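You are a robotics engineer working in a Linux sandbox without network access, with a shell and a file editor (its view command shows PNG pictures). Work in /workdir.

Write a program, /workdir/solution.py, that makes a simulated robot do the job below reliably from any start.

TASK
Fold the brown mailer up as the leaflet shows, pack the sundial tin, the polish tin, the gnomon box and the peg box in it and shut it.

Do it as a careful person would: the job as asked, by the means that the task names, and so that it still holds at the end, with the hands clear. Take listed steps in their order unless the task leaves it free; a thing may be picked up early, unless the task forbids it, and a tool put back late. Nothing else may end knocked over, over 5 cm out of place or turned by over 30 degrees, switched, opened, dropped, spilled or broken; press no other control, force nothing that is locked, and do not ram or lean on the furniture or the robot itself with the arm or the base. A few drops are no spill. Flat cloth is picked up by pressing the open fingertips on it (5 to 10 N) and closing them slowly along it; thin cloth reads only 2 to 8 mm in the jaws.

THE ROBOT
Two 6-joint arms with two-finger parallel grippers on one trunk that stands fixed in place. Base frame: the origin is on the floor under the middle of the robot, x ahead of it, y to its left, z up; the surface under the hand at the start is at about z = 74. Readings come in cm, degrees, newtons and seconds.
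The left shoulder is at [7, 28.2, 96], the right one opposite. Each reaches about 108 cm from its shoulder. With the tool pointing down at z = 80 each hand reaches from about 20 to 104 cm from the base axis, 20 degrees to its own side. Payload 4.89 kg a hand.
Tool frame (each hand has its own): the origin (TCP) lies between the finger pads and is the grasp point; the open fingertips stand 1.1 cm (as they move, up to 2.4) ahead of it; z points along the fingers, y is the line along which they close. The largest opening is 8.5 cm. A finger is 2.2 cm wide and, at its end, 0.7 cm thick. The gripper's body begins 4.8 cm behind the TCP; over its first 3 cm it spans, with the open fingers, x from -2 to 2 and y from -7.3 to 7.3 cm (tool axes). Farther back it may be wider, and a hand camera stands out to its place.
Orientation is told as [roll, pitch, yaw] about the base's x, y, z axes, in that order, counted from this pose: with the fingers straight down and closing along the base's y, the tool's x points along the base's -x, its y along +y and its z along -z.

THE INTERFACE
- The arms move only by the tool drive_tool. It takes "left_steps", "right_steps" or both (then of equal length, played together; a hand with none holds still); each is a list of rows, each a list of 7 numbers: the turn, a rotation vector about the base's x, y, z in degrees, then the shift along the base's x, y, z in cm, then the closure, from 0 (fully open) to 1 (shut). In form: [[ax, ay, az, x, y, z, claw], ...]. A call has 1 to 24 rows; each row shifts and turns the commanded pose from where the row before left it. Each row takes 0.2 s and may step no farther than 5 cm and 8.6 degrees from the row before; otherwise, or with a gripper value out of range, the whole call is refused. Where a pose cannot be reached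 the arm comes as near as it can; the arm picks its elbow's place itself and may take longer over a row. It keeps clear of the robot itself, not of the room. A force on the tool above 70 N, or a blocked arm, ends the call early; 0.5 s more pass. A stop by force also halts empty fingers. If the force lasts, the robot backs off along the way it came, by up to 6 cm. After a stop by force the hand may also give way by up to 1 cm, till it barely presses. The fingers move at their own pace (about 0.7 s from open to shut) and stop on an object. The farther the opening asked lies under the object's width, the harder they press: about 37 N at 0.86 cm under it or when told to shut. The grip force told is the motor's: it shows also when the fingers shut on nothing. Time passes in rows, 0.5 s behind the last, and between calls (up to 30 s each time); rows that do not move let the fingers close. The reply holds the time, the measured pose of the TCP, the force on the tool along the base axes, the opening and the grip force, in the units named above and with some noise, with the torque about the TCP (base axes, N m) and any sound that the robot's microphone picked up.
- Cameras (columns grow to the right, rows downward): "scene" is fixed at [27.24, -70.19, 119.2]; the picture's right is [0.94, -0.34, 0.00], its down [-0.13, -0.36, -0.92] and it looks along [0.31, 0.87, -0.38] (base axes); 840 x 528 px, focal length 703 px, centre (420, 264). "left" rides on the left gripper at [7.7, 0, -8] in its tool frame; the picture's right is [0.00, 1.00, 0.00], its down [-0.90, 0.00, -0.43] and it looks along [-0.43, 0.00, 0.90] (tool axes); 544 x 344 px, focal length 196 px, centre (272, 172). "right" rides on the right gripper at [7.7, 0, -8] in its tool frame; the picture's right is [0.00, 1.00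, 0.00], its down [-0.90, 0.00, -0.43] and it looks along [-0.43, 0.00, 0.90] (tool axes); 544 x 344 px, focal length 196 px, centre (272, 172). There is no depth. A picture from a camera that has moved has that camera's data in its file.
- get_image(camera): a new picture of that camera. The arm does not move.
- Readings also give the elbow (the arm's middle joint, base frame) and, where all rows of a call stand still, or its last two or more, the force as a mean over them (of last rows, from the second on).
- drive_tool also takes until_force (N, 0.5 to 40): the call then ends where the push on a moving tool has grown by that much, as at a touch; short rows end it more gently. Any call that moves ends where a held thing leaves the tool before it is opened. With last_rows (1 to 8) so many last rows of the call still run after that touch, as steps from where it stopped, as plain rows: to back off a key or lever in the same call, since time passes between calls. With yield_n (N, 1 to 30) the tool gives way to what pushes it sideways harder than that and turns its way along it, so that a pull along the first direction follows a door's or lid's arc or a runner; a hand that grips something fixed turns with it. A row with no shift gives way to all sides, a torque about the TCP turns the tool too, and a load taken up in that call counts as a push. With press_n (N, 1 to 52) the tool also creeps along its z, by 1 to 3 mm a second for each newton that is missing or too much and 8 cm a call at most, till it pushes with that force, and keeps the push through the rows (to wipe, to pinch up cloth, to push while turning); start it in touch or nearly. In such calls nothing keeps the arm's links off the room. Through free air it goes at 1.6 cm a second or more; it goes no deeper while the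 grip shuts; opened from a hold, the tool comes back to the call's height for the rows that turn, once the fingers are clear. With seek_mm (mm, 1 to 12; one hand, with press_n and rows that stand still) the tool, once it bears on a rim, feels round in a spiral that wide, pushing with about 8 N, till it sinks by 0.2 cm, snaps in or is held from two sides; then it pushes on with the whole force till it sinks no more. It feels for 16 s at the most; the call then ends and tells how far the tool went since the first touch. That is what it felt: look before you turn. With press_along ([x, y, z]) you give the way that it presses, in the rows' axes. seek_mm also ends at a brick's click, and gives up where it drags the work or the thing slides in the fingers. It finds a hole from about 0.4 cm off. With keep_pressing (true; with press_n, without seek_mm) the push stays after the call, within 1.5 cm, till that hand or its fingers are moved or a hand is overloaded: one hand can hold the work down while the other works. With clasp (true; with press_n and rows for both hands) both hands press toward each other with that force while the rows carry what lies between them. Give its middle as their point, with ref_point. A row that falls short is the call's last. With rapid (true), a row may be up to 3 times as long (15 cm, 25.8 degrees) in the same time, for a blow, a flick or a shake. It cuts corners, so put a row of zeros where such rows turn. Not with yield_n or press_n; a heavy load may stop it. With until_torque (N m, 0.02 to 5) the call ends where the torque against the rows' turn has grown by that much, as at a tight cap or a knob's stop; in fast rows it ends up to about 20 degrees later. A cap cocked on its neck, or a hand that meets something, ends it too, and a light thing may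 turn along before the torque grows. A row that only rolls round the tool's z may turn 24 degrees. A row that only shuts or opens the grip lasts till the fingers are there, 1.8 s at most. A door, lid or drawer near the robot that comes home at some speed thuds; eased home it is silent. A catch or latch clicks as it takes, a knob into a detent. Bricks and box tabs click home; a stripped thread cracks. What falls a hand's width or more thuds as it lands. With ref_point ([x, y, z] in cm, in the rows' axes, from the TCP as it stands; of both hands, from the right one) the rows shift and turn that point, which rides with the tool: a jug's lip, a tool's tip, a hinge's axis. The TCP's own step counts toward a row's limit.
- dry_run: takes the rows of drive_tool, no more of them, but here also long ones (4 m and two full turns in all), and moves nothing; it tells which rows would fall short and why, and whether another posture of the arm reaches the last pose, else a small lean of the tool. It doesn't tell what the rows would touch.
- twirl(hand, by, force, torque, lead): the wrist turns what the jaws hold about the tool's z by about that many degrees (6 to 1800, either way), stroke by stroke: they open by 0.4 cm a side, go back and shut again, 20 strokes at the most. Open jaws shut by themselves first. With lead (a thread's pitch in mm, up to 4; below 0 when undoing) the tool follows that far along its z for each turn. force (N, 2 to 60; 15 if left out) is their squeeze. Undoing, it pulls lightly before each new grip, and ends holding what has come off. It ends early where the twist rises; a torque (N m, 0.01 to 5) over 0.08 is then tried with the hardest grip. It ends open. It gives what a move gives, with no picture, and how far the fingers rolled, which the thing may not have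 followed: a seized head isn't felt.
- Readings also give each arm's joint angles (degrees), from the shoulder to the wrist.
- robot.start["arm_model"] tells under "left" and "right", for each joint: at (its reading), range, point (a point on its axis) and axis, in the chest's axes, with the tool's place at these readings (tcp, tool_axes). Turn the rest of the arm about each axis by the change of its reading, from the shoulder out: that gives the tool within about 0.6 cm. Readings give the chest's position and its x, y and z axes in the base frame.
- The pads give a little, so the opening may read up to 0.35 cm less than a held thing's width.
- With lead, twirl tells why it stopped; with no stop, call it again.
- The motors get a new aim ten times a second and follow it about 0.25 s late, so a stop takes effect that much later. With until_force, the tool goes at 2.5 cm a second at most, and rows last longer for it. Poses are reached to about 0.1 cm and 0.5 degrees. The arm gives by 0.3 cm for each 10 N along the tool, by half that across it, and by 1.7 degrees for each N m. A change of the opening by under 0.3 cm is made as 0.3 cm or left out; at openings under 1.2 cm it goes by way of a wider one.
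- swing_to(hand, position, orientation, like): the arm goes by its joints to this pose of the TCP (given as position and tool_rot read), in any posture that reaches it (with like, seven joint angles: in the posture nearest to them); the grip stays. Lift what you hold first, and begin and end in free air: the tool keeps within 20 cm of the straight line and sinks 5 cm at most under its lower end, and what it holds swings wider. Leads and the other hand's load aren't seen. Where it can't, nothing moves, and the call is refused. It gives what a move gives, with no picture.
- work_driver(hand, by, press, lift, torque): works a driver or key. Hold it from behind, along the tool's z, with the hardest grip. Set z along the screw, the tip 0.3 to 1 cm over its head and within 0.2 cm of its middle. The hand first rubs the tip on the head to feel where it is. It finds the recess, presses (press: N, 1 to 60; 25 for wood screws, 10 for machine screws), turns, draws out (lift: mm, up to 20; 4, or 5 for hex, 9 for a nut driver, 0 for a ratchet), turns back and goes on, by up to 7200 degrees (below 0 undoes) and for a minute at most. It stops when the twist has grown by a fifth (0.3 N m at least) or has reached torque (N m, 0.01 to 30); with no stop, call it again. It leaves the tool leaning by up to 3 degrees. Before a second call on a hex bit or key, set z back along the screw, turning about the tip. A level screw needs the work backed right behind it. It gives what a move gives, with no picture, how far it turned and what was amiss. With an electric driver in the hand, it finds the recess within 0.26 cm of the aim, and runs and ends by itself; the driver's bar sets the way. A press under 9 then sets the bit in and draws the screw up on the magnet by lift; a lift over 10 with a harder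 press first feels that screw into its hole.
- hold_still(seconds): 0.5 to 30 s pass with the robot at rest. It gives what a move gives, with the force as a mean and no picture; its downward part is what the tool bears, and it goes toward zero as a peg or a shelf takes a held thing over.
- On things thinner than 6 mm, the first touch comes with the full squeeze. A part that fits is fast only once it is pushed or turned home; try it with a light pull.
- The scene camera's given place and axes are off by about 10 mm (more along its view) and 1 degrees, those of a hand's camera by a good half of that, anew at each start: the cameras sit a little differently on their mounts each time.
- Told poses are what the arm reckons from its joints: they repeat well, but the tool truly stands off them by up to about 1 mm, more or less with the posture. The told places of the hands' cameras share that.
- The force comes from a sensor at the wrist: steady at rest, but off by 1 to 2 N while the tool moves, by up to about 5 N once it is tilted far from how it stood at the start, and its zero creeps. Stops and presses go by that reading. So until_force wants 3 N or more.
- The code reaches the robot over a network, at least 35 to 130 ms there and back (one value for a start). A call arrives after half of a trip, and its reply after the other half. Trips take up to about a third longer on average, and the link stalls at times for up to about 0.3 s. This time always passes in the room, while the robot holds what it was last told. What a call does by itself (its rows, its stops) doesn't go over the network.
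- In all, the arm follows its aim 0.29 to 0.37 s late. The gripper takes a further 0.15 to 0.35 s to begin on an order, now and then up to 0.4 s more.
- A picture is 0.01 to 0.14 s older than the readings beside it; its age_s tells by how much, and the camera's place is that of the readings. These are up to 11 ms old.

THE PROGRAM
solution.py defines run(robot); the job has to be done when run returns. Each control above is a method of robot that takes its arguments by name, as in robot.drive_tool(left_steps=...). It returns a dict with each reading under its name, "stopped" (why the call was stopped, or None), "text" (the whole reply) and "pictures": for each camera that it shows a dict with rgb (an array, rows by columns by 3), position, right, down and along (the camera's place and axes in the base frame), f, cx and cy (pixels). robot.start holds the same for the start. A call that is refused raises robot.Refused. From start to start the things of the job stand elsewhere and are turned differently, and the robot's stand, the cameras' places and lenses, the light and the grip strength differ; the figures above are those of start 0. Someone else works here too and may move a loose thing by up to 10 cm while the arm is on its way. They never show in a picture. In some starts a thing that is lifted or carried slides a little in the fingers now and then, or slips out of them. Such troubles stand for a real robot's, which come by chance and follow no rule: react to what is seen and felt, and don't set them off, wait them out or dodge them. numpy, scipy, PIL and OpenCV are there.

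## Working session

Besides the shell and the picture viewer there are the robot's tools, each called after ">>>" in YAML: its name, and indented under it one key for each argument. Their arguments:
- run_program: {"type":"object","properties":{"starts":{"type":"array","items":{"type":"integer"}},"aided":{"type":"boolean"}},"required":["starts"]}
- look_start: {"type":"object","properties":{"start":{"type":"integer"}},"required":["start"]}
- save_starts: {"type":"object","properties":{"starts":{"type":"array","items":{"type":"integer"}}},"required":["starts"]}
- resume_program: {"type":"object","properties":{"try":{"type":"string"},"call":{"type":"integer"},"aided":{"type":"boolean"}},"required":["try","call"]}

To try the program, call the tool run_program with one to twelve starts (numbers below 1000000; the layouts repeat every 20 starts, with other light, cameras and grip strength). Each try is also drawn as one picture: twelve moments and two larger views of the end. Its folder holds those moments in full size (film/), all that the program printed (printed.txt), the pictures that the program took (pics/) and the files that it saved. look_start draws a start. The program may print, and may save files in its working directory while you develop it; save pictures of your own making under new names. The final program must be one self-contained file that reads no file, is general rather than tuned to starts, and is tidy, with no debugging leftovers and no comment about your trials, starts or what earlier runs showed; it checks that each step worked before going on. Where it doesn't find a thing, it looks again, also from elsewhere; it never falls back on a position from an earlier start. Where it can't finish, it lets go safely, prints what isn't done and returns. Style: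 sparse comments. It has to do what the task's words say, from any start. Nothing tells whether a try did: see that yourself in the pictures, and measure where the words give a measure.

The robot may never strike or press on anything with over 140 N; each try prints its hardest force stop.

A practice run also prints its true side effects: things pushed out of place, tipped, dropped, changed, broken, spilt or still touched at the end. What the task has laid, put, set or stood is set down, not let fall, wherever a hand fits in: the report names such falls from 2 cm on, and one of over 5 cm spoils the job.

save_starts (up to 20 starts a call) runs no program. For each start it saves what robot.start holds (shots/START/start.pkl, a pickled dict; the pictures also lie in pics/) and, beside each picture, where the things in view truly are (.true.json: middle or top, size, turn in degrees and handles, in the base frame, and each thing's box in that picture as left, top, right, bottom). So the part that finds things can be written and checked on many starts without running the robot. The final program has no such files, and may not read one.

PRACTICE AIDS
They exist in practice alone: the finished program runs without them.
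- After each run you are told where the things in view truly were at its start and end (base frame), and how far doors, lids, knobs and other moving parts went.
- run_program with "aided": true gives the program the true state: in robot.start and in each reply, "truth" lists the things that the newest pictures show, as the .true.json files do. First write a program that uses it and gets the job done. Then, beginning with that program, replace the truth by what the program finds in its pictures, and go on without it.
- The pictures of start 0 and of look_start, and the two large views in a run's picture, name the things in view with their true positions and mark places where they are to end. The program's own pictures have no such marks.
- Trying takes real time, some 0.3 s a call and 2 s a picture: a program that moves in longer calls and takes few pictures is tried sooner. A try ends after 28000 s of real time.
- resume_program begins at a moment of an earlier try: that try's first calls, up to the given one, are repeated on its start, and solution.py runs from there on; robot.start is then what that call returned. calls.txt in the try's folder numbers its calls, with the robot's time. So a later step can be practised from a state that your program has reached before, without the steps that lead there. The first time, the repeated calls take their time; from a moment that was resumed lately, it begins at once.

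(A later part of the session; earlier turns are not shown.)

```bash
cd /workdir && ls && wc -l src/*.py && cat B && cat G
```

```text
B
G
L
R
dev
ed.py
leaf.png
m.png
mont.py
pics
rect.py
runs
shots
solution.py
src
start0
  175 src/a_motion.py
  101 src/b_model.py
  208 src/c_view.py
  116 src/d_table.py
  128 src/e_eyes.py
  374 src/f_fold.py
  362 src/g_job.py
 1464 total
#!/usr/bin/env python3
# ./B [last] [rundir step]  -> dev solution ; ./B final -> plain solution
import sys,glob,base64,zlib,pickle
s=''.join(open(f).read() for f in sorted(glob.glob('/workdir/src/*.py'))); a=sys.argv[1:]
if a[:1]!=['final']:
    r=None
    if len(a)>1:
        b=open(glob.glob(f'/workdir/runs/{a[1]}')[0]+f'/step{a[2]}.pkl','rb').read(); r=base64.b64encode(zlib.compress(b)); print('resume at call',pickle.loads(b)[1])
    s+=open('/workdir/dev/wrap.py').read()+f"\nLAST={a[0] if a else 99}\nRESUME={r!r}\n"
    import os
    if os.path.exists('/workdir/dev/extra.py'): s+=open('/workdir/dev/extra.py').read()
compile(s,'s','exec'); open('/workdir/solution.py','w').write(s)
#!/bin/bash
# ./G [glob] [file] : logs of the last batch
n=$(ls /workdir/runs | tail -1 | cut -c1-3)
for d in /workdir/runs/${1:-${n}_*}; do echo "== $(basename $d)"; cat $d/${2:-log}.txt | sed 's/  */ /g; s/\[ /[/g; s/ \]/]/g; s/array//g' | tr -d "'"; done
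```

```bash
cd /workdir && cat src/a_motion.py src/b_model.py
```

```text
"""Fold the brown mailer, pack the two tins and the two boxes in it, and shut it.

Lengths are in cm and angles in degrees. The mailer's own frame has its origin on the
table under the middle of its floor, x to its right and y toward its lid.
"""
import re
from collections import namedtuple
from contextlib import suppress
from functools import partial
from itertools import product

import cv2
import numpy as np
from scipy import ndimage
from scipy.optimize import least_squares
from scipy.spatial.transform import Rotation

HANDS = ("left", "right")
SIDE = {"left": -1, "right": 1}
OTHER = {"left": "right", "right": "left"}
EX, EY, EZ = np.eye(3)
OPEN = 8.5
TABLE_GUESS = 74.0

Pose = namedtuple("Pose", "p R gap")


class Trouble(Exception):
    """A step did not work."""


class Blocked(Trouble):
    """A move was stopped by force or fell short."""


def vec(*v):
    return np.array(v, float)


def unit(v):
    return np.asarray(v, float) / np.linalg.norm(v)


def cs(angle):
    return np.cos(np.radians(angle)), np.sin(np.radians(angle))


def wrap(angle, period=360):
    return (angle + period / 2) % period - period / 2


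def turn(rotvec):
    return cv2.Rodrigues(np.radians(np.asarray(rotvec, float)))[0]


def turn_between(a, b):
    return Rotation.from_matrix(b @ a.T).as_rotvec(degrees=True)


def frame(z, x):
    """Axes with the given z, and with x as near as can be to the given one."""
    z = unit(z)
    y = unit(np.cross(z, x))
    return np.c_[np.cross(y, z), y, z]


def tip_length(gap):
    """How far the fingertips stand ahead of the TCP; they swing on 5.7 cm links."""
    return np.sqrt(5.715 ** 2 - (gap / 2 - 0.6) ** 2) - 3.35


def tip_pose(point, R, gap, dx=0.0, dy=0.0):
    """The pose that puts the place (dx, dy) of the fingertips' plane at a point."""
    return Pose(point - R @ vec(dx, dy, tip_length(gap)), R, gap)


def shifted(pose, by):
    return pose._replace(p=pose.p + by)


class Arms:
    """Drives both hands through absolute poses."""

    def __init__(self, robot):
        self.robot = robot
        self.reply = robot.start
        self.aim = {h: self.measured(h) for h in HANDS}
        self.goal = dict(self.aim)
        self.clicks = 0

    def measured(self, hand):
        rpy = Rotation.from_euler("xyz", self.reply[hand + "_tool_rot"], degrees=True)
        return Pose(vec(*self.reply[hand + "_position"]), rpy.as_matrix() * [-1, 1, -1],
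                    min(self.reply[hand + "_finger_gap"], OPEN))

    def force(self, hand):
        return vec(*self.reply[hand + "_force"])

    def lag(self, hand):
        """How far the hand is held back from where it was sent."""
        return self.measured(hand).p - self.aim[hand].p

    def wait(self, seconds):
        self.reply = self.robot.hold_still(seconds=seconds)

    def settle(self, hand):
        """In free air, take up any drift between the sent and the measured pose."""
        aim, now, lag = self.aim[hand], self.measured(hand), self.lag(hand)
        turned = np.linalg.norm(turn_between(aim.R, now.R)) > 1
        if turned or abs(lag).max() > 0.13:
            self.aim[hand] = Pose(aim.p + lag * (abs(lag) > 0.13), now.R if turned else aim.R, aim.gap)

    def rows_through(self, ways, step, swing):
        rows, here = [], dict(self.goal)
        for i in range(max(map(len, ways.values()))):
            there = {**here, **{h: way[min(i, len(way) - 1)] for h, way in ways.items()}}
            turns = {h: turn_between(here[h].R, there[h].R) for h in HANDS}
            shifts = {h: there[h].p - here[h].p for h in HANDS}
            count = max(max(np.linalg.norm(turns[h]) / swing, np.linalg.norm(shifts[h]) / step) for h in HANDS)
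            count = max(1, int(np.ceil(count)))
            for part in np.arange(1, count + 1) / count:
                rows.append({h: Pose(here[h].p + part * shifts[h], turn(part * turns[h]) @ here[h].R,
                                     there[h].gap) for h in HANDS})
            here = there
        return rows

    def send(self, rows, hands, options):
        steps = {h + "_steps": [] for h in hands}
        for row in rows:
            for h in hands:
                closure = np.clip(1 - row[h].gap / OPEN, 0, 1)
                numbers = np.r_[turn_between(self.aim[h].R, row[h].R), row[h].p - self.aim[h].p, closure]
                steps[h + "_steps"].append(numbers.tolist())
                self.aim[h] = self.goal[h] = row[h]
        self.reply = self.robot.drive_tool(**steps, **options)
        self.clicks += self.reply["text"].count("click")

    def move(self, ways, step=3.5, swing=7.5, **options):
        """Move hands together through poses; tells whether until_force ended it early."""
        ways = {h: [way] if isinstance(way, Pose) else way for h, way in ways.items()}
        rows = self.rows_through(ways, step, swing)
        for _ in range(len(rows) + 8):
            if not rows:
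                return False
            # A stop slackens both hands, so one that was pressing is sent to its goal again.
            hands = [h for h in HANDS if h in ways or self.aim[h] is not self.goal[h]]
            chunk = rows[:24]
            self.send(chunk, hands, options)
            why = self.reply["stopped"]
            if not why and "short by" not in self.reply["text"]:
                rows = rows[24:]
                continue
            for h in HANDS:
                self.aim[h] = self.measured(h)._replace(gap=self.aim[h].gap)
            if why and "left the tool" in why:
                row = re.search(r"row (\d+)", why)
                rest = rows[min(int(row[1]) if row else 24, len(chunk)) - 1:]
                self.goal = dict(self.aim)
                ways = {h: [rest[0][h]] for h in HANDS}
                rows = self.rows_through(ways, max(step, 1.5), swing) + rest[1:]
                continue
            self.goal.update({h: self.aim[h] for h in ways})
            if why and "until_force" in options and "limit" not in why:
                return True
            raise Blocked(why or "a pose was out of reach")
        raise Blocked("the move kept stopping")

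    def go(self, hand, way, step=3.5, **options):
        return self.move({hand: way}, step, **options)

    def rise(self, hand, by):
        self.go(hand, shifted(self.goal[hand], by * EZ), 1.5)
        self.settle(hand)


CARD = 0.3
HALF_DEPTH, HALF_WIDTH = 5.89, 9.32
WALL, STRIP, INNER = 5.81, 0.68, 5.65
EAR_X, WING_X = 9.0, 8.25
LID, TUCK = 11.46, 5.1
RIM = WALL + CARD
PIVOT = vec(0, 5.3, 0)

Panel = namedtuple("Panel", "parent hinge axis outline holes")


def cut_panels():
    """The flat blank. Each outline begins with the two ends of its crease."""
    panels = {}

    def add(name, parent, outline, holes=()):
        points = np.c_[outline, np.zeros(len(outline))]
        axis = unit(points[1] - points[0])
        axis *= np.sign(np.cross(axis, points.mean(0) - points[0])[2])
        panels[name] = Panel(parent, points[0], axis, points, [np.c_[h, np.zeros(len(h))] for h in holes])

    def mirrored(half, flip):
        half = np.array(half, float)
        return np.r_[half[:1] * flip, half, half[:0:-1] * flip]

    d, w = HALF_DEPTH, HALF_WIDTH
    rim, far, top = d + WALL, d + WALL + LID, w + WALL
    slot = np.array([(8.42, 1.9), (8.86, 1.9), (8.86, 4.35), (8.42, 4.35)])
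    ear = np.array([(0, 0.25), (0, 5.55), (2.75, 5.55), (5.56, 4.1), (5.56, 0.25)]) + (EAR_X, d)
    wing = np.array([(0, 0.1), (0, 10.75), (4.88, 8.97), (4.88, 4.8), (4.05, 2.95), (2.5, 1.25)]) + (WING_X, rim)
    tuck = np.array([(7.8, 0), (7.8, 3.0), (7.5, 4.0), (6.8, 4.75), (5.7, TUCK)]) + (0, far)
    inner = np.array([(0, 5.55), (INNER, 5.3), (INNER, 4.1), (5.93, 4), (5.93, 2.1), (INNER, 2)]) + (top + STRIP, 0)
    add("floor", None, mirrored([(w, -d), (w, d)], (-1, 1)), [slot * (k, j) for k in (-1, 1) for j in (-1, 1)])
    add("front", "floor", mirrored([(EAR_X, -d), (EAR_X, -rim), (1.2, -rim), (0.6, 1.05 - rim)], (-1, 1)))
    add("back", "floor", mirrored([(EAR_X, d), (EAR_X, rim)], (-1, 1)))
    add("lid", "back", mirrored([(WING_X, rim), (WING_X, far)], (-1, 1)))
    add("tuck", "lid", mirrored(tuck, (-1, 1)))
    for side, k in SIDE.items():
        add(side + " front ear", "front", ear * (k, -1))
        add(side + " back ear", "back", ear * (k, 1))
        add(side + " wing", "lid", wing * (k, 1))
        add(side + " outer", "floor", mirrored([(w, 6.04), (top, 6.04)], (1, -1)) * (k, 1))
        add(side + " strip", side + " outer", mirrored([(top, 5.55), (top + STRIP, 5.55)], (1, -1)) * (k, 1))
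        add(side + " inner", side + " strip", mirrored(inner, (1, -1)) * (k, 1))
    return panels


def edge_samples(panel, spacing=0.6):
    """Points along a panel's edges, with the edges' directions and outward normals."""
    points, along, outward = [], [], []
    for loop, sense in [(panel.outline, 1)] + [(hole, -1) for hole in panel.holes]:
        following = np.roll(loop, -1, 0)
        sense *= np.sign(np.cross(loop, following)[:, 2].sum())
        for a, b in zip(loop, following):
            count = int(np.linalg.norm(b - a) / spacing)
            for part in (np.arange(count) + 1) / (count + 1):
                points.append(a + part * (b - a))
                along.append(unit(b - a))
                outward.append(sense * np.cross(along[-1], EZ))
    return np.array(points), np.array(along), np.array(outward)


PANELS = cut_panels()
EDGES = {name: edge_samples(panel) for name, panel in PANELS.items()}


def to_base(state, point):
    return vec(state["x"], state["y"], state["z"]) + np.asarray(point, float) @ turn(state["yaw"] * EZ).T


def to_mailer(state, point):
    return (point - to_base(state, (0, 0, 0))) @ turn(state["yaw"] * EZ)


def slid(state, shift, angle):
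    """The state after the mailer is turned about its pivot and shifted."""
    turned = {**state, "yaw": state["yaw"] + angle}
    shift = shift + to_base(state, PIVOT) - to_base(turned, PIVOT)
    return {**turned, "x": state["x"] + shift[0], "y": state["y"] + shift[1]}


def placed_panels(state):
    """Turn and shift that take each flat panel to where it stands in the base frame."""
    placed = {"floor": (turn(state["yaw"] * EZ), to_base(state, CARD / 2 * EZ))}
    for name, panel in PANELS.items():
        if panel.parent:
            R, t = placed[panel.parent]
            fold = turn(state[name] * panel.axis)
            placed[name] = R @ fold, t + R @ (panel.hinge - fold @ panel.hinge)
    return placed


def placed_edges(state):
    """All edge samples in the base frame: points, directions, outward normals, face normals."""
    parts = []
    for name, (R, t) in placed_panels(state).items():
        points, along, outward = EDGES[name]
        parts.append(np.stack([points @ R.T + t, along @ R.T, outward @ R.T, np.tile(R[:, 2], (len(points), 1))]))
    return np.concatenate(parts, 1)
```

```bash
cd /workdir && cat src/c_view.py src/d_table.py src/e_eyes.py
```

```text
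CARD_WARMTH = 0.12
MOUNT = {"dx": 0.7, "dy": 0.7, "dz": 1.0, "rx": 1.0, "ry": 1.0, "rz": 1.0}
MAP_CELL = 0.4
MAP_X, MAP_Y = np.meshgrid(np.arange(8, 112, MAP_CELL), np.arange(-66, 70, MAP_CELL), indexing="ij")


def map_cells(points):
    """Column and row on the table map."""
    points = np.asarray(points)
    return np.stack([points[..., 1] - MAP_Y[0, 0], points[..., 0] - MAP_X[0, 0]], -1) / MAP_CELL


def fill(mask, corners, value=1):
    cv2.fillPoly(mask, [np.round(np.clip(corners, -2e4, 2e4) * 16).astype(np.int32)], value, shift=4)


def robot_balls(arms, hand):
    """Balls (centre, radius) that cover what this hand's camera can see of the robot."""
    balls = []
    for h in HANDS:
        p, R, gap = arms.measured(h)
        tip, pad = tip_length(gap), gap / 2
        local = [(0, k * y, z, r) for k in (-1, 1) for y, z, r in (
            (pad + 0.4, tip - 0.7, 1.6), (pad + 0.6, tip - 2.3, 1.7), (pad + 1.2, tip - 4.2, 2.3),
            (pad / 2 + 3.4, -4.8, 2.6), (4.6, -6.5, 2.6), (1.5, -6.5, 3.0))]
        if h != hand:
            local += [(7.5, 0, -10, 4), (0, 0, -11, 6.5), (0, 0, -18, 6.5), (0, 0, -27, 12)]
            wrist, elbow = p - 27 * R[:, 2], vec(*arms.reply[h + "_elbow"])
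            balls += [(wrist + part * (elbow - wrist), 13) for part in (0.25, 0.5, 0.75, 1)]
        balls += [(p + R @ ball[:3], ball[3]) for ball in local]
    return balls


class View:
    """One hand camera picture, with its colours taken relative to the bare table's."""

    def __init__(self, hand, picture, balls, state, tint=None):
        self.hand = hand
        self.position = vec(*picture["position"])
        self.axes = np.c_[picture["right"], picture["down"], picture["along"]]
        self.f, self.centre = picture["f"], vec(picture["cx"], picture["cy"]) - 0.5
        rgb = cv2.GaussianBlur(np.asarray(picture["rgb"], np.float32), (0, 0), 0.8) + 4
        self.light = rgb.mean(2)
        self.shape = self.light.shape
        eye, rays = self.rays(state)
        self.clear = np.ones(self.shape, bool)
        for centre, radius in balls:
            reach = np.linalg.norm(centre - eye)
            if reach > radius:
                self.clear &= rays @ (centre - eye) < np.sqrt(reach ** 2 - radius ** 2)
        self.light /= np.percentile(self.light, 85)
        colour = np.log(rgb[..., :2] / rgb[..., 1:])
        self.tint = self.table_tint(colour) if tint is None else tint
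        self.warm, self.yellow = np.moveaxis(colour - self.tint, 2, 0).astype(np.float32)
        card = np.clip(self.warm / CARD_WARMTH, 0, 1) * (self.warm < 0.4) * (abs(self.yellow - self.warm) < 0.16)
        # From -1 (surely not card) to 1 (surely card).
        self.evidence = (2 * card - 1) * self.clear * np.clip(self.light * 2.5 - 0.5, 0, 1)

    def table_tint(self, colour):
        """The commonest bright colour that is not the card's."""
        bright = colour[self.clear & (self.light > 0.65)]
        bright = bright[bright[:, 0] < np.percentile(bright[:, 0], 25) + CARD_WARMTH / 2]
        return np.median(bright, 0)

    def camera(self, state):
        m = [state[self.hand + " " + key] for key in MOUNT]
        return self.position + self.axes @ m[:3], self.axes @ turn(m[3:])

    def rays(self, state):
        eye, axes = self.camera(state)
        rows, columns = np.indices(self.shape)
        rays = np.dstack([columns - self.centre[0], rows - self.centre[1], np.full(self.shape, self.f)]) @ axes.T
        return eye, rays / np.linalg.norm(rays, axis=2, keepdims=True)

    def project(self, state, points):
        eye, axes = self.camera(state)
        seen = (points - eye) @ axes
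        return self.centre + self.f * seen[..., :2] / np.maximum(seen[..., 2:], 0.5)

    def on_level(self, state, pixel, height):
        eye, axes = self.camera(state)
        ray = axes @ np.r_[pixel - self.centre, self.f]
        return eye + ray * (state["z"] + height - eye[2]) / min(ray[2], -1)

    @staticmethod
    def sample(image, pixels):
        return ndimage.map_coordinates(np.asarray(image, np.float32), [pixels[..., 1], pixels[..., 0]], order=1)

    def on_map(self, state, images, height=0.0):
        """The images as seen from straight above, if all they show lay at that height."""
        pixels = self.project(state, np.dstack([MAP_X, MAP_Y, np.full(MAP_X.shape, state["z"] + height)]))
        pixels = np.clip(pixels, -9, 9999).astype(np.float32)
        return [cv2.remap(np.asarray(image, np.float32), pixels, None, cv2.INTER_LINEAR) for image in images]

    def silhouette(self, state):
        mask = np.zeros(self.shape, np.uint8)
        for name, (R, t) in placed_panels(state).items():
            fill(mask, self.project(state, PANELS[name].outline @ R.T + t))
            for hole in PANELS[name].holes:
                fill(mask, self.project(state, hole @ R.T + t), 0)
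        return mask

    def match_edges(self, state, reach):
        """Find the card's outline within reach pixels of where the state puts it."""
        points, along, outward, normals = placed_edges(state)
        pixels = self.project(state, points)
        tangent = self.project(state, points + 0.05 * along) - pixels
        across = tangent[:, ::-1] * (1, -1) / (np.linalg.norm(tangent, axis=1, keepdims=True) + 1e-9)

        def shift(by):
            return np.sum((self.project(state, points + 0.05 * by) - pixels) * across, 1, keepdims=True)

        across *= np.sign(shift(outward))
        facing = np.sign(np.sum((self.camera(state)[0] - points) * normals, 1, keepdims=True))
        lift = CARD / 4 * (facing + np.sign(shift(normals)))
        pixels = self.project(state, points + lift * normals)
        offsets = np.arange(-reach - 2, reach + 2.1, 0.5)
        line = pixels[:, None] + offsets[:, None] * across[:, None]
        model = self.sample(self.silhouette(state), line)
        usable = (model[:, offsets > 1.6].max(1) < 0.5) & (model[:, offsets < -1.6].min(1) > 0.5)
        usable &= self.sample(self.clear, line).min(1) > 0.99
        usable &= self.sample(self.light, line[:, -4:]).min(1) > 0.45
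        warm = self.sample(self.warm, line)
        inside, outside = warm[:, :4].mean(1), warm[:, -4:].mean(1)
        found = usable & (inside - outside > 0.06) & (abs(inside - 0.17) < 0.1) & (abs(outside - 0.01) < 0.08)
        share = (warm[found, 4:-4] - outside[found, None]) / (inside - outside)[found, None]
        offset = (np.clip(share, -0.1, 1.1).mean(1) - 0.5) * (2 * reach + 0.5)
        edge = np.sum(pixels[found] * across[found], 1) + offset
        return found, lift[found], across[found], edge, usable.sum()


Fit = namedtuple("Fit", "state share doubt")


def fit_outline(state, views, spread, reaches=(9, 6, 4, 3, 3)):
    """Adjust the values named in spread, each expected within its spread, to the card's outline."""
    keys, sigma = list(spread), vec(*spread.values())
    start = vec(*(state[key] for key in keys))
    values = start.copy()

    def state_at(numbers):
        return {**state, **dict(zip(keys, numbers))}

    def misses(numbers):
        trial = state_at(numbers)
        points, _, _, normals = placed_edges(trial)
        return np.concatenate([np.sum(view.project(trial, points[found] + lift * normals[found]) * across, 1) - edge
                               for view, (found, lift, across, edge, _) in zip(views, matches)])

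    for reach in reaches:
        matches = [view.match_edges(state_at(values), reach) for view in views]
        miss = misses(values)
        slope = np.stack([(misses(values + nudge) - miss) / 0.01 for nudge in 0.01 * np.eye(len(keys))], 1)
        change = np.zeros(len(keys))
        for scale in (reach / 2, reach / 4, reach / 6):
            weight = 1 / (1 + ((miss + slope @ change) / scale) ** 2) ** 2
            stiffness = slope.T @ (slope * weight[:, None]) + np.diag(sigma ** -2)
            change = -np.linalg.solve(stiffness, slope.T @ (weight * miss) + (values - start) / sigma ** 2)
        values += change
    share = np.sum(abs(miss + slope @ change) < 1.2) / max(sum(match[-1] for match in matches), 30)
    return Fit(state_at(values), share, dict(zip(keys, np.sqrt(np.diag(np.linalg.inv(stiffness))))))


def search_table(state, views):
    """Coarse search for the flat blank over the whole table."""
    evidence = [np.fft.rfft2(view.on_map(state, [view.evidence], CARD)[0]) for view in views]
    best = (-np.inf, state)
    for yaw in range(0, 360, 6):
        trial = {**state, "yaw": yaw}
        score = np.fft.irfft2(sum(seen * np.fft.rfft2(view.on_map(state, [view.silhouette(trial)], CARD)[0]).conj()
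                                  for view, seen in zip(views, evidence)), MAP_X.shape)
        dx, dy = MAP_CELL * wrap(vec(*np.unravel_index(score.argmax(), score.shape)), vec(*score.shape))
        if score.max() > best[0]:
            best = score.max(), {**trial, "x": state["x"] + dx, "y": state["y"] + dy}
    return best[1]


def cover(views, state):
    return sum(view.evidence[view.silhouette(state) > 0].sum() for view in views)


def search_nearby(state, views):
    """The place nearby where the mailer, folded as in the state, covers the card best."""
    for count, step in ((4, 4), (2, 1.5), (2, 0.6)):
        grid = product(range(-count, count + 1), repeat=3)
        state = max([slid(state, step * vec(i, j, 0), 3 * step * k) for i, j, k in grid], key=partial(cover, views))
    return state


def search_folds(states, views, names):
    """Of the states, the one that covers the card best, with the named folds tried at other angles too."""
    def tuned(state):
        for name in names:
            angles = [state[name] + by for by in range(-96, 97, 6) if -20 <= state[name] + by <= 105]
            best = max(angles, key=lambda angle: cover(views, {**state, name: angle}) - 2 * abs(angle - state[name]))
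            state = {**state, name: best}
        return state

    return max(enumerate(map(tuned, states)), key=lambda ranked: cover(views, ranked[1]) - 60 * ranked[0])[1]


def first_state():
    state = {"x": 52.0, "y": 0.0, "z": TABLE_GUESS, "yaw": 0.0}
    state.update({name: 0.0 for name in PANELS})
    state.update({hand + " " + key: 0.0 for hand in HANDS for key in MOUNT})
    return state



Item = namedtuple("Item", "name length width height hue depth set_x set_y x y")
Spot = namedtuple("Spot", "p yaw miss on_edge", defaults=(0, False))

ITEMS = (Item("sundial tin", 5.2, 5.2, 1.8, -122, 0.15, 2.5, 2.0, 4.9, 2.6),
         Item("polish tin", 4.2, 4.2, 1.8, 0, 0.18, 2.7, -2.2, 5.4, -2.2),
         Item("gnomon box", 6.8, 3.6, 1.7, 155, 0.08, -3.3, 0.5, -5.7, 0.5),
         Item("peg box", 5.2, 3.4, 1.7, 86, 0.17, -0.25, -0.8, -0.25, -0.8))
COMPASS = np.array([cs(angle) for angle in range(0, 360, 15)])


def is_round(item):
    return item.length == item.width


def item_radius(item):
    return item.width / 2 if is_round(item) else np.hypot(item.length, item.width) / 2


def item_corners(item, on_edge=False):
    ring = COMPASS if is_round(item) else np.array([(1, 1), (1, -1), (-1, -1), (-1, 1)])
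    corners = np.array([(x * item.length / 2, y * item.width / 2, z) for x, y in ring for z in (0, item.height)])
    return corners[:, [0, 2, 1]] + vec(0, -item.height, item.width) / 2 if on_edge else corners


def patches(item, view):
    """How far each patch of the item's colour reaches in the picture, all round the compass."""
    hue = np.degrees(np.arctan2(view.yellow, view.warm))
    depth = np.hypot(view.warm, view.yellow) * (abs(wrap(hue - item.hue)) < 25) * (view.light > 0.08)
    for least in (item.depth, 2 * item.depth):
        mask = cv2.morphologyEx((depth > least).astype(np.uint8), cv2.MORPH_CLOSE, np.ones((5, 5), np.uint8))
        for contour in cv2.findContours(mask, cv2.RETR_EXTERNAL, cv2.CHAIN_APPROX_NONE)[0]:
            if contour.min() > 0 and (contour + 1 < view.shape[::-1]).all():
                yield (contour[:, 0] @ COMPASS.T).max(0) + 0.5


def sightings(item, view, state, height=0.0):
    """Patches of the item's colour and shape, taking its foot to be at that height."""
    def misses(v, corners, extent):
        pixels = view.project(state, corners @ turn(v[2] * EZ).T + (v[0], v[1], state["z"] + height))
        return np.r_[(pixels @ COMPASS.T).max(0) + v[3] - extent, 2 * v[3]]

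    eye, axes = view.camera(state)
    for extent in patches(item, view):
        middle = view.on_level(state, 2 * extent @ COMPASS / len(COMPASS), height + item.height / 2)
        scale = (middle - eye) @ axes[:, 2] / view.f
        if not 0.6 < extent.mean() * scale / item_radius(item) < 1.6:
            continue
        for on_edge in (False, True):
            fits = [least_squares(misses, np.r_[middle[:2], yaw, 0], loss="soft_l1", max_nfev=25,
                                  args=(item_corners(item, on_edge), extent))
                    for yaw in ((0, 60, 120) if on_edge or not is_round(item) else (0,))]
            fit = min(fits, key=lambda one: one.cost)
            miss = np.sqrt(np.mean(fit.fun ** 2)) * scale + 0.08 * on_edge
            if miss < 0.28:
                yield Spot(vec(*fit.x[:2], state["z"] + height), fit.x[2], miss + scale, on_edge)
            if miss < 0.1:
                break


def map_mask(outlines):
    mask = np.zeros(MAP_X.shape, np.uint8)
    for outline in outlines:
        fill(mask, map_cells(outline))
    return mask > 0


def footprint(state):
    return map_mask(PANELS[name].outline @ R.T + t for name, (R, t) in placed_panels(state).items())


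def distance_to(mask):
    return ndimage.distance_transform_edt(~mask) * MAP_CELL


def distance_from(point):
    return np.hypot(MAP_X - point[0], MAP_Y - point[1])


class Table:
    """Where the table top ends, and where things stand on it that have to be left alone."""

    def __init__(self, views, state):
        bare = seen = 0
        for view in views:
            plain = (abs(view.warm) < 0.06) & (abs(view.yellow - 0.02) < 0.07) & (view.light > 0.5)
            votes = view.on_map(state, [plain & view.clear, view.clear])
            steep = distance_from(view.position) < 1.3 * (view.position[2] - state["z"])
            bare, seen = bare + votes[0] * steep, seen + votes[1] * steep
        parts, _ = ndimage.label(ndimage.median_filter(bare > 0.4 * seen + 0.1, 5))
        self.bare = parts == np.bincount(parts[parts > 0]).argmax()
        self.edge = MAP_X[self.bare.sum(1) * MAP_CELL > 20].min()
        self.right_end, self.left_end = MAP_Y[0, self.bare.sum(0) * MAP_CELL > 15][[0, -1]]
        self.top = (MAP_X > self.edge) & (MAP_Y > self.right_end) & (MAP_Y < self.left_end)
        self.free = self.top & (self.bare | (distance_to(footprint(state)) < 1.5))

    def holds(self, point):
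        return self.edge < point[0] < self.edge + 60 and self.right_end < point[1] < self.left_end

    def discount(self, spots):
        for item, spot in spots.items():
            self.free |= self.top & (distance_from(spot.p) < item_radius(item) + 2)
        self.free = self.top & ndimage.binary_closing(self.free, iterations=3)

    def depth_at(self, y):
        """How far from the robot the free top reaches around y."""
        taken = ~self.free & (abs(MAP_Y - y) < 10) & (MAP_X > self.edge + 25)
        return MAP_X[taken].min()

    def parking(self, item, spot, avoid):
        room = distance_to(~self.free | avoid) > item_radius(item) + 2.3
        cost = np.where(room & (np.hypot(MAP_X, MAP_Y) < 90), distance_from(spot.p), np.inf)
        if np.isinf(cost.min()):
            raise Trouble(f"there is no room to put the {item.name} aside")
        return vec(MAP_X.flat[cost.argmin()], MAP_Y.flat[cost.argmin()], spot.p[2])


def camera_pose(eye, target, back):
    """The pose that has the hand's camera look from eye to target, from the back side of the hand."""
    R = frame(target - eye, back) @ turn(25.5 * EY)
    return Pose(eye - R @ vec(7.7, 0, -8), R, OPEN)


class Eyes:
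    """Keeps track of the table, the mailer and the items with the hand cameras."""

    DETOURS = (vec(0, 0, 0), vec(-7, 8, 3), vec(5, -8, 3))

    def __init__(self, arms):
        self.arms = arms
        self.state = first_state()
        self.tints, self.spots, self.table = {}, {}, None
        self.fixed, self.doubted = {"floor"}, False

    def view(self, hand):
        picture = self.arms.robot.get_image(camera=hand)["pictures"][hand]
        view = View(hand, picture, robot_balls(self.arms, hand), self.state, self.tints.get(hand))
        self.tints.setdefault(hand, view.tint)
        return view

    def views_from(self, poses):
        with suppress(Blocked):
            self.arms.move({hand: [pose] * 3 for hand, pose in poses.items()})
        for hand in poses:
            self.arms.settle(hand)
        return [self.view(hand) for hand in poses]

    def pair(self, centre, eye, target, back):
        """Camera poses about a centre, given for the left hand and mirrored for the right."""
        flips = {hand: vec(1, -SIDE[hand], 1) for hand in HANDS}
        return {hand: camera_pose(centre + flip * eye, centre + flip * target, flip * back)
                for hand, flip in flips.items()}

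    def homes(self):
        return self.pair(to_base(self.state, PIVOT), (-12, 25, 33), (-4, 1, 2), (-0.3, 1, 0))

    def overview(self, detour):
        centre = vec(55, 0, self.state["z"]) + detour
        return (self.views_from(self.pair(centre, (0, 18, 46), (2, 16, 0), -EX))
                + self.views_from(self.pair(centre, (10, 26, 44), (28, 20, 0), -EX)))

    def survey(self):
        """Find the flat mailer, and use its known outline to learn how the cameras sit on the hands."""
        place = {"x": 3, "y": 3, "yaw": 6}
        spread = {**place, **{hand + " " + key: value for hand in HANDS for key, value in MOUNT.items()}}
        for detour in self.DETOURS:
            wide = self.overview(detour)
            rough = fit_outline(search_table(self.state, wide[:2]), wide, spread)
            if rough.share < 0.5:
                continue
            self.state.update({key: rough.state[key] for key in place})
            centre = to_base(self.state, PIVOT)
            near = (self.views_from(self.pair(centre, (-12, 16, 25), (2, 8, 0), -EX))
                    + self.views_from(self.pair(centre, (-2, 19, 21), (-2, 14, 0), (-0.3, 1, 0)))
                    + self.views_from(self.homes()))
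            fit = fit_outline(self.state, wide + near, {**spread, "z": 1}, (16, 12, 9, 6, 4, 3, 3))
            if fit.share > 0.75:
                self.state, self.table = fit.state, Table(wide, fit.state)
                self.find_items(ITEMS, wide + near)
                self.table.discount(self.spots)
                return
        raise Trouble("the flat mailer was not found")

    def refined(self, state, views, folding=()):
        spread = {name: 8 if name in folding else 3 if state[name] > 20 else 1.5 for name in PANELS if name not in self.fixed}
        return fit_outline(state, views, {"x": 1, "y": 1, "yaw": 3, **spread}, (12, 9, 6, 4, 3, 3))

    def sought(self, states, views):
        return max((self.refined(search_nearby(state, views), views) for state in states), key=lambda fit: fit.share)

    def look(self, *outcomes):
        """Measure the mailer anew; the outcomes are folds that it may have taken on, likeliest first."""
        outcomes = tuple({name: outcome[name] for name in outcome if name not in self.fixed} for outcome in outcomes)
        folding = outcomes[0] if outcomes else ()
        for detour in self.DETOURS:
            views = self.views_from(self.homes())
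            states = [{**self.state, **outcome} for outcome in outcomes + ({},)]
            fit = self.refined(search_folds(states, views, folding), views, folding)
            if fit.share < 0.7:
                fit = self.sought(states, views)
            if fit.share >= 0.7:
                self.state = fit.state
                return self.notice_moved_items(views)
            fit = self.sought(states, self.overview(detour))
            if fit.share > 0.5:
                self.state.update({key: fit.state[key] for key in ("x", "y", "yaw")})
        raise Trouble("the mailer can't be made out")

    def fix(self, folds):
        """Note folds that are now held in place by the card itself."""
        self.state.update(folds)
        self.fixed.update(folds)

    def confirm(self, *hands):
        """Make sure that the mailer still lies where it was last seen."""
        fit = fit_outline(self.state, [self.view(hand) for hand in hands], {"x": 0.5, "y": 0.5, "yaw": 2}, (9, 6, 4))
        moved = np.linalg.norm(to_base(fit.state, PIVOT) - to_base(self.state, PIVOT))
        differs = fit.share < 0.4 or moved > 0.5 or abs(fit.state["yaw"] - self.state["yaw"]) > 2.5
        # After a doubt the mailer is measured from two clear views, which count for more than this one.
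        self.doubted = differs and not self.doubted
        if self.doubted:
            raise Trouble("the mailer seems to have moved")

    def sighting(self, item, views, height=0.0):
        spots = [spot for view in views for spot in sightings(item, view, self.state, height)]
        return min((spot for spot in spots if self.table.holds(spot.p)), key=lambda spot: spot.miss, default=None)

    def notice_moved_items(self, views):
        for item, known in self.spots.items():
            spot = self.sighting(item, views)
            if spot and 2 < np.linalg.norm(spot.p - known.p) < 13:
                self.spots[item] = spot

    def find_items(self, items, views=()):
        for detour in self.DETOURS + (None,):
            found = {item: self.sighting(item, views) for item in items}
            self.spots.update({item: spot for item, spot in found.items() if spot})
            items = [item for item in items if not found[item]]
            if not items:
                return
            if detour is not None:
                views = self.overview(detour)
        raise Trouble(f"the {items[0].name} was not found")
```

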